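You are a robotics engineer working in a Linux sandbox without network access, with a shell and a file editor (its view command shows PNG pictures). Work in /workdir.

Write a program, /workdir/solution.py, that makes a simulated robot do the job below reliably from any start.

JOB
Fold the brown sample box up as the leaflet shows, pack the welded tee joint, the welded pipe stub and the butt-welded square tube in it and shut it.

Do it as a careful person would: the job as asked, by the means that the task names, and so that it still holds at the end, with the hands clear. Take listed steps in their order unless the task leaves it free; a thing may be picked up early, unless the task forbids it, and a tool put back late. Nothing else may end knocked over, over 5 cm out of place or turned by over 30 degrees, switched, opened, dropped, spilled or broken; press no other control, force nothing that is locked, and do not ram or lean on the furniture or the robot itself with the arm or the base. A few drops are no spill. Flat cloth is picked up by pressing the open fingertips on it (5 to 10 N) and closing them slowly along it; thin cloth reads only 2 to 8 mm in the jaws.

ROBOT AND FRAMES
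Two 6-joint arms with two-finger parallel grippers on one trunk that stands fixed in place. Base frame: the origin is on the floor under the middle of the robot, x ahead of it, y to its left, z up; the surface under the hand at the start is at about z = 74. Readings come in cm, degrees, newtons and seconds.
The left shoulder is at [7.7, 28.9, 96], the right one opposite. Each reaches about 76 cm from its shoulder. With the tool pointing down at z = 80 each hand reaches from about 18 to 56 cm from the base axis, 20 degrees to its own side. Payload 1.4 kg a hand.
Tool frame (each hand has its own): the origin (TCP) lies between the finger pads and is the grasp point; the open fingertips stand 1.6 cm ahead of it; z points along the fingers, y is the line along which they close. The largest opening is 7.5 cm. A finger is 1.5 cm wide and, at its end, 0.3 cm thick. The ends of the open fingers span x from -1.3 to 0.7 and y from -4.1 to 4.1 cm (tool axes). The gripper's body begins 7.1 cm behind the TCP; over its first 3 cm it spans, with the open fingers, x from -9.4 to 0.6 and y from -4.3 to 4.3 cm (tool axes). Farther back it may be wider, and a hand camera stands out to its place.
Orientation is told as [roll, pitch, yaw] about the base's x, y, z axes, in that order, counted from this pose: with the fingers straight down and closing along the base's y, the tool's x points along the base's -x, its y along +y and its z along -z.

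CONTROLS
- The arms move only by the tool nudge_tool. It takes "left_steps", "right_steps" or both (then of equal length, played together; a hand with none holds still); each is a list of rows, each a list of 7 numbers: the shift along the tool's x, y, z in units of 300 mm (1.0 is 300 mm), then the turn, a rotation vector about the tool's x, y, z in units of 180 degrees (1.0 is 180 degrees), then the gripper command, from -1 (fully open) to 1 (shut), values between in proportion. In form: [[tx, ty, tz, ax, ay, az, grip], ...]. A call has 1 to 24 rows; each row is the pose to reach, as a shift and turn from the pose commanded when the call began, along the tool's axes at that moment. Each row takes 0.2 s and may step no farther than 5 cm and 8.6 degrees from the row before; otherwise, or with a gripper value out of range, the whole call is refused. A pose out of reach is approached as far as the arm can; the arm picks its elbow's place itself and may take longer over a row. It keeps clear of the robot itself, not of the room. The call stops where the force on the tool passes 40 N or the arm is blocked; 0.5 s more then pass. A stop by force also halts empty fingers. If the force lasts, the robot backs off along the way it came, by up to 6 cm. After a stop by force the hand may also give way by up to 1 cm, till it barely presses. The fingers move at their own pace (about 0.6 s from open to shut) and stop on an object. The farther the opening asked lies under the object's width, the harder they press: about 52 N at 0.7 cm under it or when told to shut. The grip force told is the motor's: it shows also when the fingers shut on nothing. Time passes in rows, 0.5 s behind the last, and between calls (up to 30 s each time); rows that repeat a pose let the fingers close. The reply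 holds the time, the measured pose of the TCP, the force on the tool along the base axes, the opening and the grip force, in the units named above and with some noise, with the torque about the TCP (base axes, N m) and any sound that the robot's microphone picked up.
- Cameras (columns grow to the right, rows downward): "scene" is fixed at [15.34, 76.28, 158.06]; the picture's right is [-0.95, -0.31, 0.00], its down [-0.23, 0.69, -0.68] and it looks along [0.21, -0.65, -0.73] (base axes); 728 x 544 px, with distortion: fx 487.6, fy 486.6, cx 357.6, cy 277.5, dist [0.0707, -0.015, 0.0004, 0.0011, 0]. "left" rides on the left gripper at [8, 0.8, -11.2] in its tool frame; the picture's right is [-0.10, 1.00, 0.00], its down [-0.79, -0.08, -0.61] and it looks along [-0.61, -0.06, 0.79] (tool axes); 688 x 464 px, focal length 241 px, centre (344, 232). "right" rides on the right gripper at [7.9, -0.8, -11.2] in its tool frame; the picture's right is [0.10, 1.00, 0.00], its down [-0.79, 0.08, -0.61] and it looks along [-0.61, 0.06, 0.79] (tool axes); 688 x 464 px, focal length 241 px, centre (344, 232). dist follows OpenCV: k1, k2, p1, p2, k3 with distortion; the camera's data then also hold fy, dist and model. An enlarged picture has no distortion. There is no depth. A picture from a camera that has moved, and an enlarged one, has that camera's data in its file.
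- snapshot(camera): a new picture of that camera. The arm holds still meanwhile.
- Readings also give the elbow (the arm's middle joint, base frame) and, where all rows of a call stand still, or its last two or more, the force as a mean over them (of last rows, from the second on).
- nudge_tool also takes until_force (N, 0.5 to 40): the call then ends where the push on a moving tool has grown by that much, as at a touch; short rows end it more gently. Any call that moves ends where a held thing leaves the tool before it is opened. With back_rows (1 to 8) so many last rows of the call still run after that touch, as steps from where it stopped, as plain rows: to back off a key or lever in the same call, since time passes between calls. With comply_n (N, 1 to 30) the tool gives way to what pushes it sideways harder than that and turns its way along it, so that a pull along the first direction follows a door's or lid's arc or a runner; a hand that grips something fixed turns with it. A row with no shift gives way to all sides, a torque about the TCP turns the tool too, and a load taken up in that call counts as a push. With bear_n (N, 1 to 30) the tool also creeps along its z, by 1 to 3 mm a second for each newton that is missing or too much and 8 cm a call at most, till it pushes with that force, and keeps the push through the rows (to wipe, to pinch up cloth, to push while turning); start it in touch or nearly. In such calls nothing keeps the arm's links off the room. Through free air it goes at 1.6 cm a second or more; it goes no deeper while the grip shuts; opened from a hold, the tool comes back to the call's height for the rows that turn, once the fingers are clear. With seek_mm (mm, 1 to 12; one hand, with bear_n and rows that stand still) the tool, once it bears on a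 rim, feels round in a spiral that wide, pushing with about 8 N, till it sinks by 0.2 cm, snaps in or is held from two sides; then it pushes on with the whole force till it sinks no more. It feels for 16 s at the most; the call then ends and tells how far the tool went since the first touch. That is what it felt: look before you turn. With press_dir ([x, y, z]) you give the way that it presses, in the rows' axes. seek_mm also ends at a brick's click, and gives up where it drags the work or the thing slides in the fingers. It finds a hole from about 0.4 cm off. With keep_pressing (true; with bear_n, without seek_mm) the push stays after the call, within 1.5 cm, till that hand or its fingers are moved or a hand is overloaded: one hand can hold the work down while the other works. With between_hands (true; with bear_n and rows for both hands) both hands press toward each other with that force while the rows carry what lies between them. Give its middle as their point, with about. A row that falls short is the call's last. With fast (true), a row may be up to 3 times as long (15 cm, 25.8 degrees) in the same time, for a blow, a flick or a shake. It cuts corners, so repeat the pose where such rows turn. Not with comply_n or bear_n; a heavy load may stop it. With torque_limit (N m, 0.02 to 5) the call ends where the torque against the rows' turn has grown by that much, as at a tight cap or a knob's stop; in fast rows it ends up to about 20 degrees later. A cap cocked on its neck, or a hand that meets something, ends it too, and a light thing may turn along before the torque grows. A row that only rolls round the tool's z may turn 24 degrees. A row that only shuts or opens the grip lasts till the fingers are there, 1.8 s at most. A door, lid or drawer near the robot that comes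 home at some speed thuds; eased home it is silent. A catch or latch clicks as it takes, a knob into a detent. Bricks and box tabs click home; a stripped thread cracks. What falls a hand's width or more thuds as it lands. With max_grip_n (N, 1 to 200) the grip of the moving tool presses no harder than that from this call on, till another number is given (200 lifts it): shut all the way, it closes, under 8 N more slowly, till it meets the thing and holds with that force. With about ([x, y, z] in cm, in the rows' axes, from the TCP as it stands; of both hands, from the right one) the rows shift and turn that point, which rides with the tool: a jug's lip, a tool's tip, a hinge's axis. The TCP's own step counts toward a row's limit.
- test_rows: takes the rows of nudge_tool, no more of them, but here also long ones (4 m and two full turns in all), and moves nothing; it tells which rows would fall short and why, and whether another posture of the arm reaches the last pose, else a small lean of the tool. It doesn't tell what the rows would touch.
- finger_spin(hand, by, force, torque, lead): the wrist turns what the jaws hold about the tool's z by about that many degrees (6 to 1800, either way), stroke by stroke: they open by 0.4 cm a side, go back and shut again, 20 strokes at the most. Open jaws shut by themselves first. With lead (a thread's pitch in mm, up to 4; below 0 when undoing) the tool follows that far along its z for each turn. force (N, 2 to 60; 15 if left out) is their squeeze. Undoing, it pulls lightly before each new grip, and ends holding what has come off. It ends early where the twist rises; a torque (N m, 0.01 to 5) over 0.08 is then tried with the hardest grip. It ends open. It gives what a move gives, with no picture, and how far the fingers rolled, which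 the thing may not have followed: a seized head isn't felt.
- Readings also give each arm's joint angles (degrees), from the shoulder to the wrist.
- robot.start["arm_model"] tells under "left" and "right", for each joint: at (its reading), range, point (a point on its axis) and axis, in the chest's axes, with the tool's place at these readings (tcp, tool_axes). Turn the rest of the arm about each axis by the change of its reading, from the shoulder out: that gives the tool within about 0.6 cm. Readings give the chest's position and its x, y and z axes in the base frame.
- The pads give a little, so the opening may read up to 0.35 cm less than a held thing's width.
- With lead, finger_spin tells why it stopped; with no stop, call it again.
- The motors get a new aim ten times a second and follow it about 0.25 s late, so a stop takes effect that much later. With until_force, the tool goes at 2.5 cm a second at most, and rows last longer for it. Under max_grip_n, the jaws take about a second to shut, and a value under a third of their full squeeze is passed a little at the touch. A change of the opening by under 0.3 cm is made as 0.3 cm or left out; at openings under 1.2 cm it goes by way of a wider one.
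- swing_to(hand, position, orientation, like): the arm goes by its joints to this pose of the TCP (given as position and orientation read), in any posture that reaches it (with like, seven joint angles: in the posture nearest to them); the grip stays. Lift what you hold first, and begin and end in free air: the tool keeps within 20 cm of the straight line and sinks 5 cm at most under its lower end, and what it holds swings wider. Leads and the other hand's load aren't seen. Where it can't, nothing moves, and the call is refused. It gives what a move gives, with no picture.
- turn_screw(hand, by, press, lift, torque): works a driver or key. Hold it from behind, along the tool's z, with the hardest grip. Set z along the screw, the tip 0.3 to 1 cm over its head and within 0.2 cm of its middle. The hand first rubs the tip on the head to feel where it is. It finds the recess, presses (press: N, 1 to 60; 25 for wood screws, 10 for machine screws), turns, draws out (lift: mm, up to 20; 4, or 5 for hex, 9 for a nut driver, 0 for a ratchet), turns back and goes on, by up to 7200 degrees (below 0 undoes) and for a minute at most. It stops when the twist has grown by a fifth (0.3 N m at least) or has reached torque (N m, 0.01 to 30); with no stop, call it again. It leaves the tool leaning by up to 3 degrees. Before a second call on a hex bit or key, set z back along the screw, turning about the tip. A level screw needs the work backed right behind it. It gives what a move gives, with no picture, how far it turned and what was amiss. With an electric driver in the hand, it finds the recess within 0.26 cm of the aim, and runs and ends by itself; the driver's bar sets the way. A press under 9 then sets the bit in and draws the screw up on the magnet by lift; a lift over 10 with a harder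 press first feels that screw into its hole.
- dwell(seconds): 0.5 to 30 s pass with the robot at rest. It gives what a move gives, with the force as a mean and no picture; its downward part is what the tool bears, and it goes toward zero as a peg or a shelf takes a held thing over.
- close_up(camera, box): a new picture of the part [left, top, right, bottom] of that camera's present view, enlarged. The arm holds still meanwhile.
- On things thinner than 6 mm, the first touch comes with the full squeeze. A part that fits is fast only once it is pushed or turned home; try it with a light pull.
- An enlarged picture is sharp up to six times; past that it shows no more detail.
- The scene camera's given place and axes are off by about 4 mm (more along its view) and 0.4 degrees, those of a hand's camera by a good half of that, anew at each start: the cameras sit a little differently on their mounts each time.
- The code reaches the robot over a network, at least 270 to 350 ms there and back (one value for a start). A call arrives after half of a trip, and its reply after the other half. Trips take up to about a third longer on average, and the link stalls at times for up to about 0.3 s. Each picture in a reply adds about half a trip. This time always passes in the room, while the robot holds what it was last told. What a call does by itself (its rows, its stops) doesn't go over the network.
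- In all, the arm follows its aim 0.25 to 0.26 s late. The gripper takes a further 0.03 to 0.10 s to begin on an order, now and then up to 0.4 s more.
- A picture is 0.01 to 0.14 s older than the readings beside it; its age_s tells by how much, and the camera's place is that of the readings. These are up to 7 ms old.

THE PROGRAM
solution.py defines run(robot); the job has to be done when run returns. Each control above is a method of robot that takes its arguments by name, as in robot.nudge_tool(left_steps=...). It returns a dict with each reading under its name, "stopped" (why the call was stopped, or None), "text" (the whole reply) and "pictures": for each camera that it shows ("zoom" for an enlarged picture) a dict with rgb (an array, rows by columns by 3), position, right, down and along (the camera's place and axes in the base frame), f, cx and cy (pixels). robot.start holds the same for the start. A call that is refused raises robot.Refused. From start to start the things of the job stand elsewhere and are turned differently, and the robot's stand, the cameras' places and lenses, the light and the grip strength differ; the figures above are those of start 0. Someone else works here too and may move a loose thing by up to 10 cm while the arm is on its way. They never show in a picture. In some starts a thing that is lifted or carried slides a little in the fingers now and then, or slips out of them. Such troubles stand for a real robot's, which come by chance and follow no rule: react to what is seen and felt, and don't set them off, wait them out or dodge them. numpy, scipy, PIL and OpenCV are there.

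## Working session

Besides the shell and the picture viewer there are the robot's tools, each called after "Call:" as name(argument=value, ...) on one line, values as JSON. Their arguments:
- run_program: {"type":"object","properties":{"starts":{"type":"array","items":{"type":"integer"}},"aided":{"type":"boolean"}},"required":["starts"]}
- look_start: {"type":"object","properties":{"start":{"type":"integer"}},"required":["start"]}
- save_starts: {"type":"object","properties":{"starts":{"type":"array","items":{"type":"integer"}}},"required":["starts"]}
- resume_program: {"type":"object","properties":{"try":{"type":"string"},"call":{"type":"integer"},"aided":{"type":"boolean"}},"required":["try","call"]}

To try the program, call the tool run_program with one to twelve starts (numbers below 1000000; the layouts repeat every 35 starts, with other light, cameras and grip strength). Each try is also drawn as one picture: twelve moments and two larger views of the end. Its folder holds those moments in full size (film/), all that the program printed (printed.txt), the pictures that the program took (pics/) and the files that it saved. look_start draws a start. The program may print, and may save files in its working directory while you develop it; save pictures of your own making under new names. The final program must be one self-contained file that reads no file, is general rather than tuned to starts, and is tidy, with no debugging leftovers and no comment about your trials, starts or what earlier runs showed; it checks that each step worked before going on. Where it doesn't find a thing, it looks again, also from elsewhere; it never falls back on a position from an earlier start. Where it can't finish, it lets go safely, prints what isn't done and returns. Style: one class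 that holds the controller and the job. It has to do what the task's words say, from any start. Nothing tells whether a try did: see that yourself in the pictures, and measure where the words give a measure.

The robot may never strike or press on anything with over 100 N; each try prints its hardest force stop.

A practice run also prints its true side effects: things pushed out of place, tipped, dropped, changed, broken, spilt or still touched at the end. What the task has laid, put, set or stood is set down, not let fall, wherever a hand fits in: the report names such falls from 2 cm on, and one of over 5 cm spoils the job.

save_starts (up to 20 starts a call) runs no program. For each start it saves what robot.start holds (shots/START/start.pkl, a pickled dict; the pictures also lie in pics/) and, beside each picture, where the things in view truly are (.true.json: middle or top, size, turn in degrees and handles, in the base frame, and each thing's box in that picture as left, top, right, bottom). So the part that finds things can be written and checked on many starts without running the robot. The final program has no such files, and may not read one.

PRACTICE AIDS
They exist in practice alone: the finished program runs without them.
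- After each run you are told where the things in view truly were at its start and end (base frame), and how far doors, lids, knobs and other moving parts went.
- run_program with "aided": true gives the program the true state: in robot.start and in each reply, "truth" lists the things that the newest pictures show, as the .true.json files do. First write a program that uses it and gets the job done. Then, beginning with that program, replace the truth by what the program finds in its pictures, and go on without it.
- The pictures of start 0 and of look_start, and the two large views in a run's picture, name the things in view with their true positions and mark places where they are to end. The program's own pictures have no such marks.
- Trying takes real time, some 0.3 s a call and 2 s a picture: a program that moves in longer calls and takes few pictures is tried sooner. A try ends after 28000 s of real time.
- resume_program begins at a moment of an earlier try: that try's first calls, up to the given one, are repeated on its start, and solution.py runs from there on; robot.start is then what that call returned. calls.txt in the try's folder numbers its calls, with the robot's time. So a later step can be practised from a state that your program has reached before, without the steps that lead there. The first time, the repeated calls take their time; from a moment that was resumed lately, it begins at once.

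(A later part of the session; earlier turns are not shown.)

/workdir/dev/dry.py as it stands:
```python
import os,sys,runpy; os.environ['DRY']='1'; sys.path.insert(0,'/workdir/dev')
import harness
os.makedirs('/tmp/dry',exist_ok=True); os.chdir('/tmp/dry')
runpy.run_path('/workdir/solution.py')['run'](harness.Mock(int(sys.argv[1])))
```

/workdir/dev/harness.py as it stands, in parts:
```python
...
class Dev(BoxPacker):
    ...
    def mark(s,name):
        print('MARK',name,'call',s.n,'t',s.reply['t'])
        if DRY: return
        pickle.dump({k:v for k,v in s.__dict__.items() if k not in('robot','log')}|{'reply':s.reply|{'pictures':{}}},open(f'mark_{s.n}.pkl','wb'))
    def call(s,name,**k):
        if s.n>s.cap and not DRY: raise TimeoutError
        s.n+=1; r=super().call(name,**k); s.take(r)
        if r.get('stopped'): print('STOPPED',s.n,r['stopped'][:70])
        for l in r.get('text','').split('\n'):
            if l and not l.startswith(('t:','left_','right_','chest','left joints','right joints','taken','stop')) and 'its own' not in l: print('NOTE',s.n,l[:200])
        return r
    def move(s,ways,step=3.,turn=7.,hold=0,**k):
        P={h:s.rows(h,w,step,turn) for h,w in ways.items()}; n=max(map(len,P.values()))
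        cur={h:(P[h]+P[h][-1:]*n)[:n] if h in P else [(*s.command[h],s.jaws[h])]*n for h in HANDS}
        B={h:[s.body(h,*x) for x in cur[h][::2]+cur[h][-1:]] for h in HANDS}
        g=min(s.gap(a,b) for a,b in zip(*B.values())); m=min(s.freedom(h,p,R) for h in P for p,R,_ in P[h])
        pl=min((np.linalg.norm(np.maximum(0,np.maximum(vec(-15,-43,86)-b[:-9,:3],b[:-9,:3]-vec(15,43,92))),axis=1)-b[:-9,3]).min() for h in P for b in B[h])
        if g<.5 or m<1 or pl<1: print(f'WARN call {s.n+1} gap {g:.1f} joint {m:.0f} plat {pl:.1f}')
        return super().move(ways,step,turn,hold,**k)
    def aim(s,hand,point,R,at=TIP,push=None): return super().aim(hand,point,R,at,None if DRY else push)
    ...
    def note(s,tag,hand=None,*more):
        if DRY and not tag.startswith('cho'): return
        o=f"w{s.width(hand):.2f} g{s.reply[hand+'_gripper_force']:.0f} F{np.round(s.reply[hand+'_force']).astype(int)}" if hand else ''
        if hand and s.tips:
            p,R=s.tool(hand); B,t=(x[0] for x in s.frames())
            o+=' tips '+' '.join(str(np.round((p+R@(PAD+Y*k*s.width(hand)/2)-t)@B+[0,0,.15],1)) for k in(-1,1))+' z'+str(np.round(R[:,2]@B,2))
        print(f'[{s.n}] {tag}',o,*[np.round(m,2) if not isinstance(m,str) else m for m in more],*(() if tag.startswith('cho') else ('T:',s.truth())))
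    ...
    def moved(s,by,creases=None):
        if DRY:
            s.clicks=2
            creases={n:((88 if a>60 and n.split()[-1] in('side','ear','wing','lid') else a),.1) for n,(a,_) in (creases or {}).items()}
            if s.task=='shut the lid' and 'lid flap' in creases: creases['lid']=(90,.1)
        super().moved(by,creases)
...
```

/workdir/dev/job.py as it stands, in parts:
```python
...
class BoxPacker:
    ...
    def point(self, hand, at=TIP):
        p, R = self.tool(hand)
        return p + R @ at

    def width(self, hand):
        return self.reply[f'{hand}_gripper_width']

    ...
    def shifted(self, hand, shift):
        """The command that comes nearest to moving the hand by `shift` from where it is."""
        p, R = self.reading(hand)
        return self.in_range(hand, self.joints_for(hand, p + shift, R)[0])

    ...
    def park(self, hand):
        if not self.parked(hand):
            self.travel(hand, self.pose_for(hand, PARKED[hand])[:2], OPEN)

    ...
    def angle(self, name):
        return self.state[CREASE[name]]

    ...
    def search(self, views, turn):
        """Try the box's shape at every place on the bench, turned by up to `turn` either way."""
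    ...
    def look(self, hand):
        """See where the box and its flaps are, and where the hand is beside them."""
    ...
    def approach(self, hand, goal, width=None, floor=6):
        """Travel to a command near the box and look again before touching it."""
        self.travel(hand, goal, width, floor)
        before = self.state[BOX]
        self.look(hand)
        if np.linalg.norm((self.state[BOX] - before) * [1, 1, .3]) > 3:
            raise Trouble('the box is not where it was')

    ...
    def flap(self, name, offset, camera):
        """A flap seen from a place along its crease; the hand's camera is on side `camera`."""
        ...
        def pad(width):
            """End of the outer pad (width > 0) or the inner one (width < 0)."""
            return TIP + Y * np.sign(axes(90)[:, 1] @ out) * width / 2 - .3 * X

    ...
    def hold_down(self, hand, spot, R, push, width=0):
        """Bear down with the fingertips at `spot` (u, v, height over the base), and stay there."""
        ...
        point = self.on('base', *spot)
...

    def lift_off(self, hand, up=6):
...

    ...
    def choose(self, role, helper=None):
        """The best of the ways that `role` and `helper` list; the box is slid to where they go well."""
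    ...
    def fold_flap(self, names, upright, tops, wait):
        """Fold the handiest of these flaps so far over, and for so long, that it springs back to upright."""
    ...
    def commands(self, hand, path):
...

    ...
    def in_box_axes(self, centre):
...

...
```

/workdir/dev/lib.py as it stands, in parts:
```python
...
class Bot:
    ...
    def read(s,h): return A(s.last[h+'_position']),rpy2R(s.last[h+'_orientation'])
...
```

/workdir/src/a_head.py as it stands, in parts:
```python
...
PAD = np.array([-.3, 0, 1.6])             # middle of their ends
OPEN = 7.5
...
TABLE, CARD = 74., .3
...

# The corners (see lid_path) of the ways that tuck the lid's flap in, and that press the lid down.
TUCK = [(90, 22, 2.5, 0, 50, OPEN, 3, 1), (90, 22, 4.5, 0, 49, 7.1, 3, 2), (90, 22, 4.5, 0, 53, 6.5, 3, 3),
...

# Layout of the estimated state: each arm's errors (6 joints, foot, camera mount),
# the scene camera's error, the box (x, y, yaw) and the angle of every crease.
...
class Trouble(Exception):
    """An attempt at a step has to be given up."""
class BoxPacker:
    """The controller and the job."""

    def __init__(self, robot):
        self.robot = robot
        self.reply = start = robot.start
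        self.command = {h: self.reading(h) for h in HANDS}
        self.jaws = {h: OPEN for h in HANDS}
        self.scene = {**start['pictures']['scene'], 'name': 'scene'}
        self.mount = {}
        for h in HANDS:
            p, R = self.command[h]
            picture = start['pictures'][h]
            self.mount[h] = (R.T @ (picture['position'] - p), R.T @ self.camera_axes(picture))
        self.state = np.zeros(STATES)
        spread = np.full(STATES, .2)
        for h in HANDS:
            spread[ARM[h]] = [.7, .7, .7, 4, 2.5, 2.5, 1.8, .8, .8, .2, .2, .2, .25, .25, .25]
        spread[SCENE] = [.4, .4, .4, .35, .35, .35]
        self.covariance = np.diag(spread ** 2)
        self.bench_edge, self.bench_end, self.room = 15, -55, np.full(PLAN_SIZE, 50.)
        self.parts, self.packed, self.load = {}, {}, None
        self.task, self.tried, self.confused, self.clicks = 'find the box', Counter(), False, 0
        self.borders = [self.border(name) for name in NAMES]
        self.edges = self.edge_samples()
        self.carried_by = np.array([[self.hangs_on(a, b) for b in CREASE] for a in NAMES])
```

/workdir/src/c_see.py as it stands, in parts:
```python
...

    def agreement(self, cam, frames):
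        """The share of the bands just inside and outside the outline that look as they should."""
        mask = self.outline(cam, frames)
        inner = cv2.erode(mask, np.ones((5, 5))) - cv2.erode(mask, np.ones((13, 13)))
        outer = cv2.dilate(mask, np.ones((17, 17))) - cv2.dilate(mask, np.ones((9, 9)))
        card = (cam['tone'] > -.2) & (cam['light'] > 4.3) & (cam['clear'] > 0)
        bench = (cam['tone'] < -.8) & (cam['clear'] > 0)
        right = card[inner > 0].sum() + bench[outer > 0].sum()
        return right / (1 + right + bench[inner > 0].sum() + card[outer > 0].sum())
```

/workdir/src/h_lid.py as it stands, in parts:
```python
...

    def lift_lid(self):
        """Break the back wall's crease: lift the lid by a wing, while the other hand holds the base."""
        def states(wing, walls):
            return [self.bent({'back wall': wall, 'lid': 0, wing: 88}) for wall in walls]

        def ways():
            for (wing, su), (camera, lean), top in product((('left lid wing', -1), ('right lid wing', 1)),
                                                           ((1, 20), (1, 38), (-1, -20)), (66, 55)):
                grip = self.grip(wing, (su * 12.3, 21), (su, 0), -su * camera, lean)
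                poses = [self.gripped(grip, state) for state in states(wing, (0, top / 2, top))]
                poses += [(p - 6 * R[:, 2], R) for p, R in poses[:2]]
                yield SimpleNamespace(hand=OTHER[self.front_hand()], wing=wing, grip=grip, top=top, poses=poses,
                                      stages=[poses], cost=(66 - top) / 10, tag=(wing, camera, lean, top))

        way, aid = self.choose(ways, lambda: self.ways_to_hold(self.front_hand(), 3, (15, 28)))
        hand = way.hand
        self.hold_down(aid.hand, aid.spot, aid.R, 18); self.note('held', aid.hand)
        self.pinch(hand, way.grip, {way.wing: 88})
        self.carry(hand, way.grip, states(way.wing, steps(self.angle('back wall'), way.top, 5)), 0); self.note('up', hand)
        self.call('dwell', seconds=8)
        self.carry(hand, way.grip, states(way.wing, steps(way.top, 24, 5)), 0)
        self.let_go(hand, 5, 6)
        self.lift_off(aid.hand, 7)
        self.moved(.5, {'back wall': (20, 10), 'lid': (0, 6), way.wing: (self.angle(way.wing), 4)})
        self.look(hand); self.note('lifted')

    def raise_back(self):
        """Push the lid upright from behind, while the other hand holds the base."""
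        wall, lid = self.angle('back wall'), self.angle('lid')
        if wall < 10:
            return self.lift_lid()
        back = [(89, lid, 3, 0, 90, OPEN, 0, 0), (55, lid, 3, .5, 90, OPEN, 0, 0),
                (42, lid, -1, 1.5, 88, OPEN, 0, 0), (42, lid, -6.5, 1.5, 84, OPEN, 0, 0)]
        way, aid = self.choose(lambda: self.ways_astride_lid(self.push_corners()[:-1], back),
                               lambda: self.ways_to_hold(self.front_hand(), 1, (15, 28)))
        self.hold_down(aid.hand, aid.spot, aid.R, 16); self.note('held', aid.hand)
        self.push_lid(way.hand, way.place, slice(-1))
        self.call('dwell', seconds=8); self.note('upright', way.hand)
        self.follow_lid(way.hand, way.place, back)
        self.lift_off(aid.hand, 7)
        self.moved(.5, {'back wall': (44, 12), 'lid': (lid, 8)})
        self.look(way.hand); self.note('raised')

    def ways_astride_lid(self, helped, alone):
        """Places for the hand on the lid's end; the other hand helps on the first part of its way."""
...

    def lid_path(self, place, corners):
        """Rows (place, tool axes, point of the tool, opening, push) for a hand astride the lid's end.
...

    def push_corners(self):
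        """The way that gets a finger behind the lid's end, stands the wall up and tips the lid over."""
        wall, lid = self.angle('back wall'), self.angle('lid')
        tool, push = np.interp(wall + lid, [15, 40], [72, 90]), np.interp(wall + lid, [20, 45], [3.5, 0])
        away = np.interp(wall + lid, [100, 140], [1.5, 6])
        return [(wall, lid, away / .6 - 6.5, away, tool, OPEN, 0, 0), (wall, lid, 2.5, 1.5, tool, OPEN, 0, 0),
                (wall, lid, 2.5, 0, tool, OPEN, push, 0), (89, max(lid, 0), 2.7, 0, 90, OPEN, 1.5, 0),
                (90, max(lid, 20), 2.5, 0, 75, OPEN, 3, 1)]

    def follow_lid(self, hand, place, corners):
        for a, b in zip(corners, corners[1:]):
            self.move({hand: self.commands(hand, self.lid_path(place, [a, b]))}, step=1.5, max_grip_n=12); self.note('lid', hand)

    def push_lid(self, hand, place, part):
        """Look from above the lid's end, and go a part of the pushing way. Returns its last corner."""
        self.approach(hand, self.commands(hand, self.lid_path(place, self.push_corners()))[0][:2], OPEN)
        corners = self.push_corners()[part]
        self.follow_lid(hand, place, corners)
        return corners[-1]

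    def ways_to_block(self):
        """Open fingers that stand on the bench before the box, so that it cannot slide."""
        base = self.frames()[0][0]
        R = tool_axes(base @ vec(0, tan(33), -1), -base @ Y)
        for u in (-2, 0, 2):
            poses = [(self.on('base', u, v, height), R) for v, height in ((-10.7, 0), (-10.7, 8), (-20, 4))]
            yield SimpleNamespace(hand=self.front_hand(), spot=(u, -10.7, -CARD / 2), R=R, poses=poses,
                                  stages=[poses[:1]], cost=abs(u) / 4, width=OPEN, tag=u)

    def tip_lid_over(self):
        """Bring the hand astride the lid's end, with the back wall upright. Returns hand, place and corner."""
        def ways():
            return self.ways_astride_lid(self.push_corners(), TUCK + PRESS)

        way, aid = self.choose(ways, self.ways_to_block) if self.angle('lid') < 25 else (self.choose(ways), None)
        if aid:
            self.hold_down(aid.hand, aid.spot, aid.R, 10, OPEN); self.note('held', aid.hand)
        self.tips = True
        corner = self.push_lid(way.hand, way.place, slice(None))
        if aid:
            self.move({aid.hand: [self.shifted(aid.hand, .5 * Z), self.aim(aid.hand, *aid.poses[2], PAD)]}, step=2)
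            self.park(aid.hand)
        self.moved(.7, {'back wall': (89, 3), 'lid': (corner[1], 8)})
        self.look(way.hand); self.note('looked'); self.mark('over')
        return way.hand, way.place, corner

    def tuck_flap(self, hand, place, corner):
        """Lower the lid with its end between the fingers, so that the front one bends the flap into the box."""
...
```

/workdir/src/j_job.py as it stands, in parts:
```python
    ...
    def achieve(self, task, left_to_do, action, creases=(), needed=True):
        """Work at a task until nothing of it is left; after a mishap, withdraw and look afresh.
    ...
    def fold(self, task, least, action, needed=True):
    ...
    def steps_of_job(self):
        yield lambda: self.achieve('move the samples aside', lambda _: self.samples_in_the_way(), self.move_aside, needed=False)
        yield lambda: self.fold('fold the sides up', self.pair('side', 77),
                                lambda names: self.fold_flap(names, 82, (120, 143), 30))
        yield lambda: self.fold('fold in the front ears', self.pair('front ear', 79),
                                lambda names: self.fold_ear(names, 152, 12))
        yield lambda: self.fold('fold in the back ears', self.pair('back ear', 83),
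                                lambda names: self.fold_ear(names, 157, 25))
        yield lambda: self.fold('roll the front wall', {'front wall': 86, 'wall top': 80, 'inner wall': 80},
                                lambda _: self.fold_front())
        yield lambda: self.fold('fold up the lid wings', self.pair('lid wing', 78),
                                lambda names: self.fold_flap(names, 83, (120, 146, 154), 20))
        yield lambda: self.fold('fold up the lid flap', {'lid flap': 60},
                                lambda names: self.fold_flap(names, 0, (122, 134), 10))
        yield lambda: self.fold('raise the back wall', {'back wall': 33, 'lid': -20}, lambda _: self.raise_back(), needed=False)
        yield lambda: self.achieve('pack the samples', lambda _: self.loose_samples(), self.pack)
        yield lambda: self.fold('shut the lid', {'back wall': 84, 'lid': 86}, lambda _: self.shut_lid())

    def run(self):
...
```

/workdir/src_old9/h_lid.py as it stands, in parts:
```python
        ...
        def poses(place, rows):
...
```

```bash
cd /workdir; cat src/d_find.py src/d_room.py; cat dev/build.py; cat dev/dryall.py; nproc
```

```text
    # ------------------------------------------------------------------ looking

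    def find_fingertips(self, view):
        """Correct the hand camera's mount by where the fingertips show in its picture."""
        hand = view['name']
        depth = np.linspace(.15, 2, 8)
        ridge = np.c_[.45 + 0 * depth, .3 + .23 * depth, 1.6 - depth]
        end = np.c_[np.linspace(.3, -.8, 8), np.zeros(8), np.full(8, 1.6)]
        cap = np.c_[np.full(4, .5), np.linspace(.05, .25, 4), np.full(4, 1.55)]
        shifts = np.stack(np.meshgrid(*[np.arange(-13, 13.1, .5)] * 2), -1).reshape(-1, 2)
        for side in (-1, 1):
            cam = self.camera(view)
            p, R = cam['tool']
            lines = [p + (line + Y * self.width(hand) / 2) * [1, side, 1] @ R.T
                     for line in (ridge, end, cap)]
            lines = [self.project(cam, line) for line in lines]
            middle = np.vstack(lines[:2]).mean(0)
            normals = [unit((line[-1] - line[0])[::-1] * [1, -1]) for line in lines]
            normals = np.vstack([[n * np.sign(n @ (line.mean(0) - middle))] * len(line)
                                 for n, line in zip(normals, lines)])
            pixels = np.vstack(lines) + shifts[:, None]
            contrast = (self.sample(cam['light'], pixels + normals)
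                        - self.sample(cam['light'], pixels - normals))
            best = np.argmax(np.minimum(contrast, .3 + .3 * contrast).sum(1))
            if np.percentile(contrast[best], 20) < .12:
                continue
            tips = np.tile(p + R @ vec(.5, side * self.width(hand) / 2, 1.6), (2, 1))
            slopes = self.slopes(cam, self.frames(), np.zeros((2, 6)), tips, np.eye(2))
            J = np.zeros((2, STATES))
            J[:, ARM[hand][9:]] = slopes[:, ARM[hand][9:]]
            gain = self.covariance @ J.T @ np.linalg.inv(J @ self.covariance @ J.T + .5 * np.eye(2))
            self.state = self.state + gain @ shifts[best]
            self.covariance = self.covariance - gain @ J @ self.covariance

    def top_view(self, cam, image, z=TABLE):
        """The image laid on the bench, one pixel to a cm, with PLAN_CORNER at index (0, 0)."""
        x, y = np.meshgrid(*map(np.arange, PLAN_SIZE), indexing='ij')
        points = np.stack([x, y, 0 * x], -1) + vec(*PLAN_CORNER, z)
        local = (points - cam['eye']) @ cam['axes']
        pixels = self.project(cam, points)
        seen = ((local[..., 2] > .5 * np.linalg.norm(local, axis=-1)) & (pixels > 0).all(-1)
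                & (pixels < image.shape[::-1]).all(-1))
        return seen * self.sample(image, np.nan_to_num(pixels))

    def silhouette(self, cam, yaw):
        """The bench that the box would hide from a camera, as a plan centred on the box."""
        state, eye, shape = self.state.copy(), cam['eye'], np.zeros((81, 81), np.uint8)
        state[BOX[2]] = yaw
        for (corners, _, _), R, t in zip(self.borders, *self.frames(state)):
            ring = corners @ R[:, :2].T + t
            ring = eye + (ring - eye) * (eye[2] - TABLE) / np.maximum(eye[2] - ring[:, 2:], 4)
            cv2.fillPoly(shape, [np.int32(16 * (ring[:, 1::-1] - state[BOX][1::-1] + 40))], 1, shift=4)
        return np.float32(1.5 * shape - .5 * cv2.dilate(shape, np.ones((7, 7))))

    def search(self, views, turn):
        """Try the box's shape at every place on the bench, turned by up to `turn` either way."""
        cams, votes = [self.camera(view) for view in views], []
        for cam in cams:
            card = (abs(cam['tone']) < .15) & (cam['light'] > 4.4)
            plan = self.top_view(cam, (card - 2. * (cam['tone'] < -.8)) * cam['clear'])
            votes.append(cv2.copyMakeBorder(np.float32(plan), *[40] * 4, cv2.BORDER_CONSTANT))
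        best = (-np.inf,)
        for yaw in self.state[BOX[2]] + np.arange(-turn, turn, 3):
            scores = sum(cv2.matchTemplate(plan, self.silhouette(cam, yaw), cv2.TM_CCORR)
                         for cam, plan in zip(cams, votes))
            _, score, _, (j, i) = cv2.minMaxLoc(scores)
            best = max(best, (score, i + PLAN_CORNER[0], j + PLAN_CORNER[1], yaw))
        self.expect(BOX, [1.5, 1.5, 4], best[1:])

    def absorb(self, view, samples):
        """Fit the model to a picture, and keep the result if the picture bears it out."""
        state, covariance, matches, tries = self.fit(view, self.state, self.covariance, samples)
        good = matches >= max(6, .5 * tries)
        if good:
            self.state, self.covariance = state, covariance
        return matches * good

    def find_blank(self, views):
        self.search(views, 180)
        return sum(self.absorb(view, self.edges) > 40 for view in views) >= 2

    def support(self, cams, state, samples):
        """How well the pictures show these edges where the state puts them."""
        frames, total = self.frames(state), 0.
        for cam in cams:
            _, pixels, normals, thick, on_card = self.visible_edges(cam, frames, samples)
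            if len(pixels):
                score = self.evidence(cam, pixels, normals, thick, on_card, np.arange(-2, 2.1, .5)[None], True)
                total += (np.minimum(score.max(1) / .2, 1) - np.where(on_card, .25, .4)).sum()
        return total

    def scan(self, cams, spreads, samples):
        """Try some creases at all the angles that they may have. Returns the best, and how well they show."""
        expected, spread = vec(*map(self.angle, spreads)), vec(*spreads.values())
        grid = np.stack(np.meshgrid(*[np.arange(max(-6, a - 3 * s), min(150, a + 3 * s), 1 + len(spreads))
                                      for a, s in zip(expected, spread)]), -1)
        scores = np.apply_along_axis(
            lambda angles: self.support(cams, self.bent(dict(zip(spreads, angles))), samples), -1, grid)
        scores = gaussian_filter(scores, .7) - 1.5 * (((grid - expected) / spread) ** 2).sum(-1)
        return grid[np.unravel_index(scores.argmax(), scores.shape)], scores.max()

    def track(self, views):
        """Bring the model up to date: first the box's place, then each crease that has moved."""
        spread = {name: np.sqrt(self.covariance[i, i]) for name, i in CREASE.items()}
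        doubtful = [name for name in CREASE if spread[name] > 3.5]

        def carried(names):
            return self.carried_by[self.edges[:, 0].astype(int)][:, np.isin(NAMES[1:], names)].any(1)

        renewed = carried(doubtful)
        matches = [self.absorb(view, self.edges[~renewed]) for view in views]
        cams = [self.camera(view) for view in views]
        for name in CREASE:
            group = {other: spread[other] for other in doubtful if name in (other, PANELS[other][0])}
            group = group if name in group and len(group) < 3 else {name: spread[name]} if name in group else {}
            doubtful = [other for other in doubtful if other not in group]
            own = carried([name]) & ~carried(doubtful)
            suspect = (self.angle(name) > 10 and .05 < spread[name] <= 3.5 and sum(matches) > 50
                       and self.support(cams, self.state, self.edges[own]) < 0)
            if group or suspect:
                angles, shown = self.scan(cams, group or {name: 12}, self.edges[own])
                if group or shown > 5:
                    self.expect([CREASE[other] for other in group or [name]], 3, angles)
                    renewed |= own
        return [count + self.absorb(view, self.edges[renewed]) for count, view in zip(matches, views)]

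    def look(self, hand):
        """See where the box and its flaps are, and where the hand is beside them."""
        self.covariance[ARM[hand][:9], ARM[hand][:9]] += np.square([.05] * 3 + [.2] * 3 + [.08] * 3)
        views = [self.close_up(self.corners()), self.snapshot(hand)]
        before = self.state.copy(), self.covariance.copy()
        if sum(self.track(views)) < 50:
            self.state, self.covariance = before
            views = [self.snapshot('scene'), views[1]]
            self.search(views, 45)
            if sum(self.track(views)) < 50:
                raise Trouble('the box is not seen')


    def approach(self, hand, goal, width=None, floor=6):
        """Travel to a command near the box and look again before touching it."""
        self.travel(hand, goal, width, floor)
        before = self.state[BOX]
        self.look(hand)
        if np.linalg.norm((self.state[BOX] - before) * [1, 1, .3]) > 3:
            raise Trouble('the box is not where it was')

    # ------------------------------------------------------------------ the bench and the samples

    def sample_mask(self, cam, kind, pose, window):
        """How surely each pixel of a window shows steel, with a sample at (x, y, yaw).

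        Upright faces mirror the bench, so that only the upward ones can be counted on."""
        rows, columns = window
        mask = np.zeros((rows.stop - rows.start, columns.stop - columns.start), np.float32)
        for corners, weight in ((slice(None), .25), (slice(1, None, 2), 1)):
            for piece in SAMPLES[kind]:
                pixels = self.project(cam, piece[corners] @ rot(Z, pose[2]).T + vec(*pose[:2], TABLE))
                hull = cv2.convexHull(np.int32(16 * (pixels - [columns.start + .5, rows.start + .5])))
                cv2.fillConvexPoly(mask, hull, weight, shift=4)
        return mask

    def fit_sample(self, cam, steel, window, own):
        """For each kind of sample, the place where its outline best covers the steel `own` in a window."""
        bare, steel = cam['clear'][window] * (1 - steel), steel * own
        middle = np.argwhere(own).mean(0)[::-1] + [window[1].start, window[0].start]
        centre = self.ground(cam, middle + .5, TABLE + 1.1)[:2]

        def overlap(kind, pose):
            mask = self.sample_mask(cam, kind, pose, window)
            return steel[mask > 0].sum() / (steel.sum() + (mask * bare).sum())

        found = {}
        for kind in SAMPLES:
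            pose = max((vec(*centre, yaw) for yaw in range(0, 180, 15)), key=lambda pose: overlap(kind, pose))
            for size in (.8, .8, .4, .4, .4, .2, .2, .1):
                for step in np.diag([size, size, 12 * size]):
                    pose = max((pose, pose - step, pose + step), key=lambda pose: overlap(kind, pose))
            found[kind] = SimpleNamespace(kind=kind, centre=pose[:2], yaw=pose[2], match=overlap(kind, pose))
        return found

    def fit_pair(self, cam, steel, window, patch):
        """Fits for a patch that is two samples side by side: each takes what the other leaves over."""
        def best(fits):
            return max(fits.values(), key=lambda part: part.match)

        def leftover(part):
            covered = self.sample_mask(cam, part.kind, (*part.centre, part.yaw), window) > 0
            rest = cv2.morphologyEx(np.uint8(patch & ~covered), cv2.MORPH_OPEN, np.ones((7, 7))) > 0
            return self.fit_sample(cam, steel, window, rest if rest.any() else patch)

        offsets = np.moveaxis(np.indices(patch.shape), 0, -1) - np.argwhere(patch).mean(0)
        pairs = []
        for angle in range(0, 360, 60):
            first = self.fit_sample(cam, steel, window, patch & (offsets @ vec(cos(angle), sin(angle)) > 0))
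            second = leftover(best(first))
            pairs.append([leftover(best(second)), second])
        return max(pairs, key=lambda pair: min(best(fits).match for fits in pair))

    def find_samples(self, view):
        """The grey patches on the blue bench or on card, each with its fits as a sample."""
        cam = self.camera(view)
        tone, light = cam['tone'], cam['light']
        bench = np.float32(tone < -.85)
        level = gaussian_filter(light * bench, 25) / (gaussian_filter(bench, 25) + 1e-6)
        on_card = self.outline(cam, self.frames()) > 0
        steel = np.where(on_card, -tone / .4, (tone + .9 + .45 * np.clip(light - level, -.7, .3)) / .35)
        steel = np.clip(steel, 0, 1) * (tone < -.15) * cam['clear']
        patches = cv2.morphologyEx(np.uint8(steel > .55), cv2.MORPH_OPEN, np.ones((4, 4)))
        _, labels, boxes, middles = cv2.connectedComponentsWithStats(
            cv2.morphologyEx(patches, cv2.MORPH_CLOSE, np.ones((3, 3))))
        parts = []
        for label, ((left, top, width, height, area), middle) in enumerate(zip(boxes, middles)):
            x, y, _ = centre = self.ground(cam, middle + .5, TABLE + 1.1)
            scale = cam['f'] / ((centre - cam['eye']) @ cam['axes'][:, 2])
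            whole = min(left, top, labels.shape[1] - left - width, len(labels) - top - height) > 1
            on_bench = self.bench_edge < x < 78 and self.bench_end < y < 55
            if not (whole and on_bench and scale > 4.5 and 6 < area / scale ** 2 < 100):
                continue
            pad = int(1.5 * scale)
            window = (slice(max(top - pad, 0), min(top + height + pad, len(labels))),
                      slice(max(left - pad, 0), min(left + width + pad, labels.shape[1])))
            near = cv2.dilate(np.uint8(labels[window] == label), np.ones((5, 5))) > 0
            around = (bench[window] > 0) | (steel[window] < .3) & (on_card[window] | (tone[window] < -.5))
            if around[~near].mean() > .5 and cam['clear'][window][near].mean() > .92:
                fits = self.fit_sample(cam, steel[window] * near, window, near)
                merged = area / scale ** 2 > 32 and max(part.match for part in fits.values()) < .7
                parts += self.fit_pair(cam, steel[window] * near, window, near) if merged else [fits]
        return parts

    def map_bench(self, views):
        """Find the bench's near edge and right end, and how far each spot is from what stands on it."""
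        free, seen = np.zeros((2, *PLAN_SIZE), bool)
        for cam in map(self.camera, views):
            blue = (cam['tone'] < -.72) & (cam['light'] < np.median(cam['light'][cam['tone'] < -.85]) + .7)
            card = cv2.dilate(self.outline(cam, self.frames()), np.ones((9, 9))) > 0
            free |= self.top_view(cam, np.float32(blue & (cam['clear'] > 0) | card)) > .5
            seen |= self.top_view(cam, np.float32(cam['clear'])) > .5
        x, y = np.meshgrid(*(corner + np.arange(size) for corner, size in zip(PLAN_CORNER, PLAN_SIZE)), indexing='ij')
        _, labels, boxes, _ = cv2.connectedComponentsWithStats(
            cv2.morphologyEx(np.uint8(free), cv2.MORPH_OPEN, np.ones((3, 3))))
        bench = labels == 1 + boxes[1:, 4].argmax()
        self.bench_edge = np.percentile([x[bench[:, j], j].min() for j in np.flatnonzero(bench.sum(0) > 8)], 25)
        self.bench_end = np.percentile([y[i, bench[i]].min() for i in np.flatnonzero(bench.sum(1) > 8)], 20)
        taken = seen & ~free & (x > self.bench_edge + 25) & (y > self.bench_end + 5)
        taken = cv2.morphologyEx(np.uint8(taken), cv2.MORPH_OPEN, np.ones((3, 3)))
        _, labels, boxes, _ = cv2.connectedComponentsWithStats(taken)
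        taken = (taken > 0) & (boxes[labels, 4] > 60) | (x == x.max())
        self.room = distance_transform_edt(~taken) - distance_transform_edt(taken)

"""concatenate src/*.py -> dev/job.py"""
import glob,os
new=''.join(open(f).read() for f in sorted(glob.glob('/workdir/src/*.py')))
if not os.path.exists('/workdir/dev/job.py') or open('/workdir/dev/job.py').read()!=new:
    t=f'/workdir/dev/job.{os.getpid()}'; open(t,'w').write(new); os.replace(t,'/workdir/dev/job.py')
"""dry run of the whole job on several layouts: compact report"""
import os,sys,io,contextlib,re,traceback; os.environ['DRY']='1'; os.environ['OMP_NUM_THREADS']='1'; os.environ['OPENBLAS_NUM_THREADS']='1'; sys.path.insert(0,'/workdir/dev')
import harness
from multiprocessing import Pool
os.makedirs('/tmp/dry',exist_ok=True); os.chdir('/tmp/dry')
def one(n):
    o=io.StringIO()
    with contextlib.redirect_stdout(o):
        try: b=harness.Dev(harness.Mock(n)); b.go()
        except Exception: print('CRASH',traceback.format_exc()[-300:].replace('\n',' '))
    t=o.getvalue(); open(f'{n}.txt','w').write(t); L=t.split('\n')
    sc=[float(l.split()[-1]) for l in L if '] chose' in l]
    warn=[l[10:] for l in L if l.startswith('WARN')]
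    other=sorted({l[:70] for l in L if l and not l.startswith(('[','MARK','WARN'))})
    return f"{n}: calls {b.n} slides {t.count('] choose')-t.count('] chose')} low {[round(s,1) for s in sc if s<3]} warns {len(warn)} {warn[:2]} {other}"
if __name__=='__main__':
    for r in Pool(2).imap(one,list(map(int,sys.argv[1:])) or range(35)): print(r,flush=True)
2
```

```bash
cd /workdir; cp -r src src_old14; python3 - <<'E'
import re
p='src/a_head.py'; s=open(p).read()
i=s.index('# The corners (see lid_path)'); j=s.index('# Layout of the estimated')
s=s[:i]+'''# Corners (see lid_path) of the ways that pinch the lid's flap in, lower the lid with it, and press the lid down.
PINCH = [(90, 22, 2.5, 0, 75, OPEN, 3, 1), (90, 22, 2.5, 0, 50, OPEN, 3, 1), (90, 22, 4.5, 0, 49, 7.1, 3, 2),
         (90, 22, 4.5, 0, 53, 6.5, 3, 3), (90, 22, 4.5, 0, 58, 5.9, 3, 4), (90, 22, 4.5, 0, 63, 5.1, 3, 5),
         (90, 22, 4.5, 0, 68, 3.9, 3, 5)]
LOWER = [(90, 45, 4.5, 0, 90, 3.9, 2.5, 3.5), (90, 62, 4.5, 0, 106, 3.9, 2.5, 2), (90, 79, 4.5, 0, 122, 3.9, 3, 1)]
PRESS = [(90, 82, 4, 0, 95, 4.8, 3, 0), (90, 84, 4, 0, 85, OPEN, 3, 0), (90, 90, 4, 0, 80, OPEN, 10, 0)]

'''+s[j:]
open(p,'w').write(s)
p='src/h_lid.py'; s=open(p).read()
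s=s.replace("self.ways_astride_lid(self.push_corners()[:-1], back)","self.ways_astride_lid(self.push_corners(), back)")
s=s.replace("self.push_lid(way.hand, way.place, slice(-1))","self.push_lid(way.hand, way.place)")
i=s.index('    def push_corners'); j=s.index('    def ways_to_block')
s=s[:i]+'''    def push_corners(self):
        """The way that gets a finger behind the lid's end and stands the lid up."""
        wall, lid = self.angle('back wall'), self.angle('lid')
        tool, push = np.interp(wall + lid, [15, 40], [72, 90]), np.interp(wall + lid, [20, 45], [3.5, 0])
        away = np.interp(wall + lid, [100, 140], [1.5, 6])
        return [(wall, lid, away / .6 - 6.5, away, tool, OPEN, 0, 0), (wall, lid, 2.5, 1.5, tool, OPEN, 0, 0),
                (wall, lid, 2.5, 0, tool, OPEN, push, 0),
                (np.clip(110 - lid, min(wall, 89), 89), max(lid, 0), 2.7, 0, 90, OPEN, 1.5, 0)]

    def pinch_corners(self):
        """The way that pinches the flap; a lid that has been bent before does not need its wall upright."""
        bent = np.clip(self.angle('lid') - PINCH[0][1], 0, 30)
        return [(wall - bent, lid + bent, *rest) for wall, lid, *rest in PINCH]

    def follow_lid(self, hand, place, corners):
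        for a, b in zip(corners, corners[1:]):
            self.move({hand: self.commands(hand, self.lid_path(place, [a, b]))}, step=1.5, max_grip_n=12); self.note('lid', hand)

    def push_lid(self, hand, place):
        """Look from above the lid's end, and push the lid upright. Returns the last corner of that way."""
        self.approach(hand, self.commands(hand, self.lid_path(place, self.push_corners()))[0][:2], OPEN)
        corners = self.push_corners()
        self.follow_lid(hand, place, corners)
        return corners[-1]

'''+s[j:]
i=s.index('    def tip_lid_over')
s=s[:i]+'''    def tuck_flap(self):
        """Pinch the flap towards the lid and lower both, so that it enters the box. Returns hand and place."""
        def ways():
            return self.ways_astride_lid(self.push_corners() + self.pinch_corners()[:2], LOWER + PRESS)

        leaning = self.angle('back wall') + self.angle('lid') > 120
        way, aid = (self.choose(ways), None) if leaning else self.choose(ways, self.ways_to_block)
        hand, place = way.hand, way.place
        if aid:
            self.hold_down(aid.hand, aid.spot, aid.R, 10, OPEN); self.note('held', aid.hand)
        self.tips = True
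        corner = self.push_lid(hand, place)
        pinch = self.pinch_corners()
        self.follow_lid(hand, place, [corner, pinch[0]])
        self.moved(.7, {'back wall': (pinch[0][0], 6), 'lid': (pinch[0][1], 8)})
        self.look(hand); self.note('looked'); self.mark('over')
        self.follow_lid(hand, place, pinch)
        if aid:
            self.move({aid.hand: [self.shifted(aid.hand, .5 * Z), self.aim(aid.hand, *aid.poses[2], PAD)]}, step=2)
            self.park(aid.hand)
        self.follow_lid(hand, place, [pinch[-1], *LOWER])
        tip = self.point(hand, self.flap('back wall', *place[:2]).pad(-self.width(hand)))
        if self.in_box_axes(tip[:2])[1] < -7.9 or tip[2] > TABLE + 7.3:
            self.moved(1, {'back wall': (60, 15), 'lid': (45, 15), 'lid flap': (70, 15)})
            raise Trouble('the flap does not go in')
        self.follow_lid(hand, place, [LOWER[-1], PRESS[0]])
        return hand, place

    def shut_lid(self):
        """Swing the lid over, tuck its flap in, and hold it down until its creases have set."""
        if self.angle('lid') < 76:
            hand, place = self.tuck_flap()
        else:
            way = self.choose(lambda: self.ways_astride_lid(self.push_corners(), PRESS))
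            hand, place = way.hand, way.place
            self.follow_lid(hand, place, [self.push_lid(hand, place), PRESS[0]])
        self.follow_lid(hand, place, PRESS)
        self.call('dwell', seconds=25)
        self.lift_off(hand, 8)
        self.call('dwell', seconds=10)
        self.moved(.7, {'back wall': (85, 15), 'lid': (80, 20), 'lid flap': (85, 3)})
        self.look(hand); self.note('end')
'''
open(p,'w').write(s)
E
cat > solution.py <<'E'
import sys; sys.path.insert(0,'/workdir/dev')
from harness import *
import harness; harness.VERBOSE=True; harness.FIX=False
def run(robot):
    b=Dev(robot,('092_start39',505)); b.show=('BW','L','LF','LLW','RLW'); b.task='shut the lid'
    try: b.shut_lid()
    except Trouble as t: print(t)
E
python3 dev/dry.py 4 2>&1 | tail -8
```

```text
[505] choose  7.9 [ 38.39   7.16 -13.14]
[505] chose  left (0, -1, 22) 0 7.9
MARK over call 521 t 1246.9
```

Call:
resume_program(try="092_start39", call=505, aided=true)

```text
start 39: the program ran to its end; ended at 1349 s after 35 calls; force stops 0; side effects: none; picture: runs/098_start39/film.png
truly, at the start (base frame, cm): brown sample box middle [39.6, 5.4, 74.1], turned -14.0 degrees; welded tee joint middle [52.7, -20.7, 75.3], turned -139.0 degrees; brown sample box inside top [39.6, 5.6, 74.3], turned -14.0 degrees; welded pipe stub middle [39.6, -27.1, 75.3], turned 174.0 degrees; butt-welded square tube middle [56.2, -36.1, 75.2], turned -174.0 degrees; brown sample box left side middle [27.1, 8.6, 74.1], turned to 0.0 degrees (shut 90.0, open 0.0); brown sample box left front ear middle [24.4, -2.3, 74.1], turned to -0.0 degrees (shut 90.0, open 0.0); brown sample box front wall middle [36.7, -5.5, 74.1], turned to -0.0 degrees (shut 90.0, open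 0.0); brown sample box wall top middle [36.0, -8.4, 74.1], turned to -0.0 degrees (shut 90.0, open 0.0); brown sample box left back ear middle [30.0, 19.5, 74.1], turned to 0.0 degrees (shut 90.0, open 0.0); brown sample box inner wall middle [35.2, -11.3, 74.1], turned to -0.0 degrees (shut 90.0, open 0.0); brown sample box back wall middle [42.4, 16.4, 74.1], turned to -0.0 degrees (shut 90.0, open 0.0); brown sample box right side middle [52.0, 2.2, 74.1], turned to 0.0 degrees (shut 90.0, open 0.0); brown sample box right front ear middle [49.1, -8.7, 74.1], turned to -0.0 degrees (shut 90.0, open 0.0); brown sample box left lid wing middle [33.8, 30.1, 74.1], turned to 0.0 degrees (shut 90.0, open 0.0); brown sample box right back ear middle [54.8, 13.1, 74.1], turned to 0.0 degrees (shut 90.0, open 0.0)
truly, at the end (base frame, cm): brown sample box middle [38.6, 6.7, 74.1], turned -13.0 degrees; brown sample box wall top middle [36.7, -1.5, 79.5], turned to 87.6 degrees (shut 90.0, open 0.0); brown sample box lid flap middle [36.9, -0.7, 77.3], turned to 87.9 degrees (shut 90.0, open 0.0); brown sample box lid middle [38.7, 7.3, 79.5], turned to 91.9 degrees (shut 90.0, open 0.0); brown sample box inner wall middle [36.8, -1.1, 76.9], turned to 91.6 degrees (shut 90.0, open 0.0); brown sample box front wall middle [36.6, -1.8, 76.8], turned to 89.5 degrees (shut 90.0, open 0.0); brown sample box left front ear middle [29.6, 0.2, 76.8], turned to 89.6 degrees (shut 90.0, open 0.0); brown sample box left lid wing middle [29.2, 9.2, 77.4], turned to 88.1 degrees (shut 90.0, open 0.0); brown sample box left side middle [28.7, 9.0, 76.8], turned to 89.7 degrees (shut 90.0, open 0.0); brown sample box right side middle [48.5, 4.3, 76.8], turned to 89.7 degrees (shut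 90.0, open 0.0); brown sample box back wall middle [40.6, 15.2, 76.8], turned to 88.0 degrees (shut 90.0, open 0.0); brown sample box left back ear middle [33.4, 16.3, 76.8], turned to 93.2 degrees (shut 90.0, open 0.0); sample box leaflet middle [74.4, 20.9, 87.3], turned -81.0 degrees
truly, parts that move: brown sample box left side turns from 90 (shut) to 0 (open) degrees: 0 at the start, 0 to 89.7 on the way, 89.7 at the end; brown sample box left front ear turns from 90 (shut) to 0 (open) degrees: -0 at the start, -0 to 89.6 on the way, 89.6 at the end; brown sample box front wall turns from 90 (shut) to 0 (open) degrees: -0 at the start, -0 to 89.5 on the way, 89.5 at the end; brown sample box wall top turns from 90 (shut) to 0 (open) degrees: -0 at the start, -0 to 87.8 on the way, 87.6 at the end; brown sample box left back ear turns from 90 (shut) to 0 (open) degrees: 0 at the start, 0 to 93.2 on the way, 93.2 at the end; brown sample box inner wall turns from 90 (shut) to 0 (open) degrees: -0 at the start, -0 to 91.6 on the way, 91.6 at the end; brown sample box back wall turns from 90 (shut) to 0 (open) degrees: -0 at the start, -0 to 90.6 on the way, 88 at the end; brown sample box right side turns from 90 (shut) to 0 (open) degrees: 0 at the start, 0 to 89.7 on the way, 89.7 at the end
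.2,-13
[515] look [190, 133] [ 0.1 -0.1 -0.1] 
[516] lid w7.50 g0 F[ 1 -1  1] tips [-0.  20.1 11. ] [ 0.  27.6 10.6] z[ 0.37 -0.05 -0.93] T: BW=37 LF=60 LLW=87 RLW=84 |38.8,7.2,-13
[517] lid w7.50 g0 F[5 0 0] tips [-0.2 18.2 10.8] [-0.2 25.7 10.3] z[ 0.37 -0.07 -0.93] T: BW=36 LF=61 LLW=87 RLW=84 |38.7,6.9,-13
[518] lid w7.50 g0 F[-3  3 -1] tips [-0.2  1.1 19.3] [-0.2  8.6 19.2] z[ 0.37 -0.02 -0.93] T: BW=85 L=6 LF=60 LLW=87 RLW=84 |38.7,6.8,-13
[519] lid w7.50 g0 F[ 5 -2  3] tips [-0.3 -4.1 20.3] [-0.3  3.1 18.3] z[ 0.36 -0.26 -0.9 ] T: BW=90 L=22 LF=60 LLW=87 RLW=84 |38.6,6.8,-13
[521] look [143, 56] [ 0.1 -0.1 -0.3] 
[521] looked  T: BW=90 L=22 LF=60 LLW=87 RLW=84 |38.6,6.8,-13
MARK over call 521 t 1282.0
[522] lid w7.50 g0 F[-2  0 -1] tips [-0.5 -2.7 22.9] [-0.5  3.  18. ] z[ 0.35 -0.61 -0.71] T: BW=90 L=25 LF=60 LLW=87 RLW=84 |38.6,6.8,-13
[523] lid w7.20 g0 F[1 0 3] tips [-0.6 -1.6 21.1] [-0.7  3.8 16.4] z[ 0.35 -0.62 -0.7 ] T: BW=90 L=26 LF=60 LLW=87 RLW=84 |38.6,6.8,-13
[524] lid w6.64 g0 F[0 0 1] tips [-0.8 -1.3 20. ] [-0.9  4.  16. ] z[ 0.34 -0.57 -0.74] T: BW=90 L=26 LF=73 LLW=87 RLW=84 |38.6,6.8,-13
[525] lid w6.04 g1 F[4 0 2] tips [-0.8 -1.1 19.2] [-0.9  3.9 15.9] z[ 0.34 -0.51 -0.79] T: BW=90 L=27 LF=88 LLW=87 RLW=84 |38.6,6.8,-13
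[526] lid w5.10 g1 F[ 2 -1  2] tips [-0.8 -0.8 18.4] [-0.9  3.7 16. ] z[ 0.34 -0.44 -0.83] T: BW=90 L=28 LF=104 LLW=87 RLW=84 |38.6,6.8,-13
[527] lid w3.85 g6 F[-5  1  2] tips [-0.8  0.1 17.6] [-0.8  3.6 16.1] z[ 0.34 -0.38 -0.86] T: BW=90 L=28 LF=128 LLW=87 RLW=84 |38.6,6.8,-13
[530] lid w3.80 g2 F[-4  2  2] tips [-0.8 -3.7 13.7] [-0.7  0.1 13.6] z[ 0.35 -0.02 -0.94] T: BW=90 L=49 LF=127 LLW=87 RLW=86 |38.6,6.8,-13
[531] lid w3.80 g3 F[-1  1  3] tips [-0.8 -5.7  9.9] [-0.8 -2.  10.9] z[ 0.35  0.24 -0.91] T: BW=90 L=65 LF=126 LLW=87 RLW=87 |38.6,6.8,-13
[532] lid w3.81 g3 F[-5  6  2] tips [-0.9 -6.4  5.5] [-0.8 -3.2  7.5] z[ 0.35  0.48 -0.8 ] T: BW=90 L=83 LF=126 LLW=88 RLW=88 |38.6,6.8,-13
[533] lid w4.84 g0 F[ 3 -4  0] tips [-0.9 -8.   6.3] [-0.9 -3.2  6.8] z[ 0.34  0.1  -0.93] T: BW=88 L=88 LF=91 LLW=88 RLW=88 |38.6,6.7,-13
[534] lid w7.50 g0 F[ 3 -2  0] tips [ -1.  -10.8   6.9] [-0.9 -3.3  6.4] z[ 0.35 -0.07 -0.94] T: BW=88 L=90 LF=89 LLW=88 RLW=88 |38.6,6.7,-13
[535] lid w7.49 g0 F[ 2 -2 11] tips [ -1.  -10.8   6.8] [-1.1 -3.4  5.6] z[ 0.34 -0.14 -0.93] T: BW=91 L=92 LF=89 LLW=88 RLW=88 |38.6,6.7,-13
[540] look [74, 76] [ 0.2 -0.  -0.3] L-3 LF-3 RLW-4 
[540] end  T: BW=88 L=92 LF=88 LLW=88 RLW=88 |38.6,6.7,-13
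```

```bash
cd /workdir; (python3 dev/dryall.py > /tmp/dryall.txt 2>&1 &) ; ls runs/098_start39/ | head -30; cp runs/098_start39/ov_540.png /tmp/a.png
```

```text
calls.txt
film
film.png
mark_521.pkl
ov_509.png
ov_515.png
ov_521.png
ov_540.png
pics
printed.txt
solution.py
view_509.pkl
view_515.pkl
view_521.pkl
view_540.pkl
```

View /tmp/a.png

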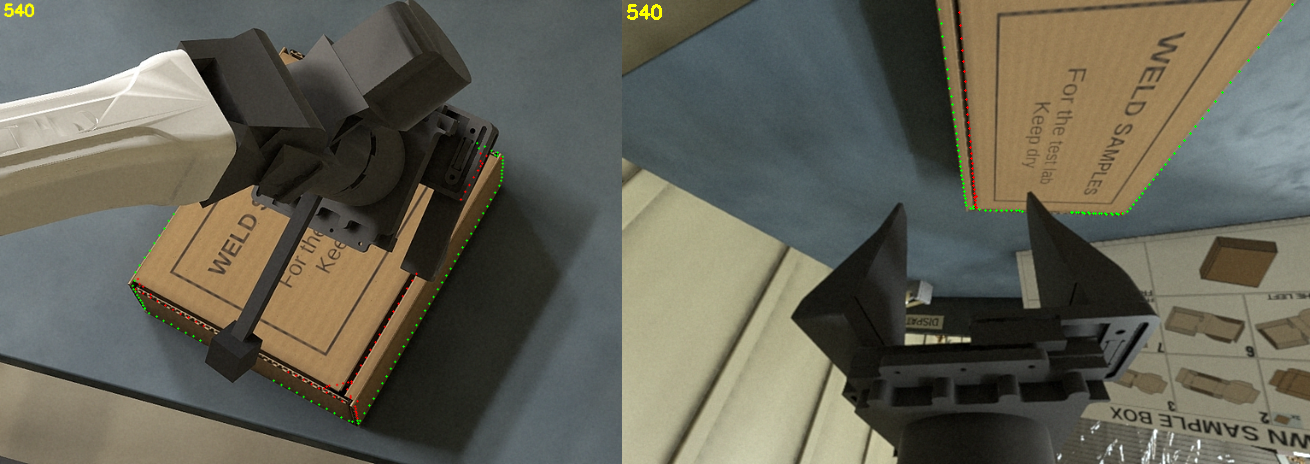

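```bash
cd /workdir; python3 - <<'E'
p='src/h_lid.py'; s=open(p).read()
s=s.replace("""        if self.angle('lid') < 76:
            hand, place = self.tuck_flap()""","""        if self.lid_opening() > 15:
            hand, place = self.tuck_flap()""")
s=s.replace("leaning = self.angle('back wall') + self.angle('lid') > 120\n        way, aid = (self.choose(ways), None) if leaning else self.choose(ways, self.ways_to_block)",
"way, aid = self.choose(ways, self.ways_to_block) if self.lid_opening() > 60 else (self.choose(ways), None)")
s=s.replace("""    def lift_lid(self):""","""    def lid_opening(self):
        return 180 - self.angle('back wall') - self.angle('lid')

    def lift_lid(self):""")
s=s.replace("""        self.look(hand); self.note('end')
""","""        self.look(hand)
        self.park(hand)
        self.moved(0, {'lid': (self.angle('lid'), 3)})
        self.look(hand); self.note('end')
""")
open(p,'w').write(s)
p='src/j_job.py'; s=open(p).read()
s=s.replace("""        yield lambda: self.fold('shut the lid', {'back wall': 84, 'lid': 86}, lambda _: self.shut_lid())
""","""        yield lambda: self.achieve('shut the lid', lambda slack: ['lid'] * bool(self.lid_opening() > 5 + slack / 3),
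                                   lambda _: self.shut_lid(), ('back wall', 'lid'))
""")
s=s.replace("self.fold_flap(names, 0, (122, 134), 10)","self.fold_flap(names, 0, (122, 130), 10)")
open(p,'w').write(s)
p='src/c_see.py'; s=open(p).read()
i=s.index('\n    def agreement'); s=s[:i]+'\n'
open(p,'w').write(s)
E
grep -n "agreement" src/*.py dev/*.py | head
cat > dev/strip.py <<'E'
"""src/*.py -> final.py (no notes, marks, tags)"""
import glob,re,ast,sys
s=''.join(open(f).read() for f in sorted(glob.glob('/workdir/src/*.py')))
def end_of(s,i,stops):
    d=0
    while True:
        c=s[i]
        if c in '\'"': i=s.index(c,i+1)
        elif d==0 and c in stops: return i
        elif c in '([{': d+=1
        elif c in ')]}': d-=1
        i+=1
while m:=re.search(r'self\.(note|mark)\(',s):
    s=s[:m.start()]+'@@'+s[end_of(s,m.end(),')')+1:]
s=re.sub(r'self\.tips = \w+','@@',s)
s=s.replace('; @@','')
s=re.sub(r'^ *@@\n','',s,flags=re.M)
while m:=re.search(r',\s*tag=',s):
    s=s[:m.start()]+s[end_of(s,m.end(),',)'):]
s=re.sub(r'\n\n\n+(    [^ ])',r'\n\n\1',s).rstrip()+'\n\n\ndef run(robot):\n    BoxPacker(robot).run()\n'
assert '@@' not in s and ';' not in re.sub(r'""".*?"""|#[^\n]*','',s,flags=re.S)
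tree=ast.parse(s)
# unused names
names=[n.id for n in ast.walk(tree) if isinstance(n,ast.Name) and isinstance(n.ctx,ast.Load)]+[n.attr for n in ast.walk(tree) if isinstance(n,ast.Attribute) and isinstance(n.ctx,ast.Load)]
for n in ast.walk(tree):
    if isinstance(n,ast.FunctionDef):
        if n.name not in names and n.name not in('run','__init__'): print('unused def',n.name)
        loads={x.id for x in ast.walk(n) if isinstance(x,ast.Name) and isinstance(x.ctx,ast.Load)}
        for x in ast.walk(n):
            if isinstance(x,ast.Name) and isinstance(x.ctx,ast.Store) and x.id not in loads and x.id!='_': print('unused var',n.name,x.id)
            if isinstance(x,ast.arg) and x.arg not in loads and x.arg not in('self','_'): print('unused arg',n.name,x.arg)
for n in tree.body:
    if isinstance(n,ast.Assign):
        for x in ast.walk(n.targets[0]):
            if isinstance(x,ast.Name) and x.id not in names: print('unused const',x.id)
    if isinstance(n,(ast.Import,ast.ImportFrom)):
        for a in n.names:
            if (a.asname or a.name) not in names: print('unused import',a.name)
for n in ast.walk(tree):
    if isinstance(n,ast.Attribute) and isinstance(n.ctx,ast.Store) and n.attr not in names: print('unused attr',n.attr)
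print('lines',s.count('\n'),'over 120:',[i+1 for i,l in enumerate(s.split('\n')) if len(l)>120])
open('/workdir/final.py','w').write(s)
E
python3 dev/strip.py; sleep 200; cat /tmp/dryall.txt
```

```text
dev/job.py:772:    def agreement(self, cam, frames):
lines 1953 over 120: [1232, 1297, 1383, 1497, 1532, 1744, 1921, 1934]
0: calls 508 slides 4 low [] warns 0 [] []
1: calls 496 slides 5 low [] warns 0 [] []
2: calls 475 slides 3 low [] warns 0 [] []
3: calls 480 slides 3 low [] warns 0 [] []
4: calls 527 slides 6 low [] warns 0 [] []
5: calls 498 slides 5 low [] warns 0 [] []
6: calls 525 slides 7 low [1.4] warns 0 [] []
7: calls 470 slides 2 low [] warns 0 [] []
8: calls 552 slides 7 low [] warns 0 [] []
9: calls 456 slides 2 low [] warns 0 [] []
10: calls 517 slides 5 low [] warns 0 [] []
11: calls 508 slides 4 low [] warns 0 [] []
12: calls 489 slides 4 low [] warns 2 ['34 gap 39.1 joint 29 plat 0.1', '36 gap 39.3 joint 8 plat 0.1'] []
13: calls 507 slides 6 low [] warns 0 [] []
14: calls 470 slides 4 low [] warns 0 [] []
15: calls 491 slides 4 low [] warns 0 [] []
16: calls 483 slides 4 low [] warns 0 [] []
17: calls 514 slides 5 low [] warns 0 [] []
18: calls 624 slides 11 low [-19.0, -2.6, 2.8] warns 3 ['103 gap 41.0 joint 1 plat 36.5', '106 gap 37.4 joint 1 plat 26.2'] ['fold the sides up: the box cannot be brought within reach']
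19: calls 482 slides 6 low [] warns 0 [] []
20: calls 526 slides 6 low [] warns 0 [] []
21: calls 478 slides 3 low [] warns 0 [] []
```

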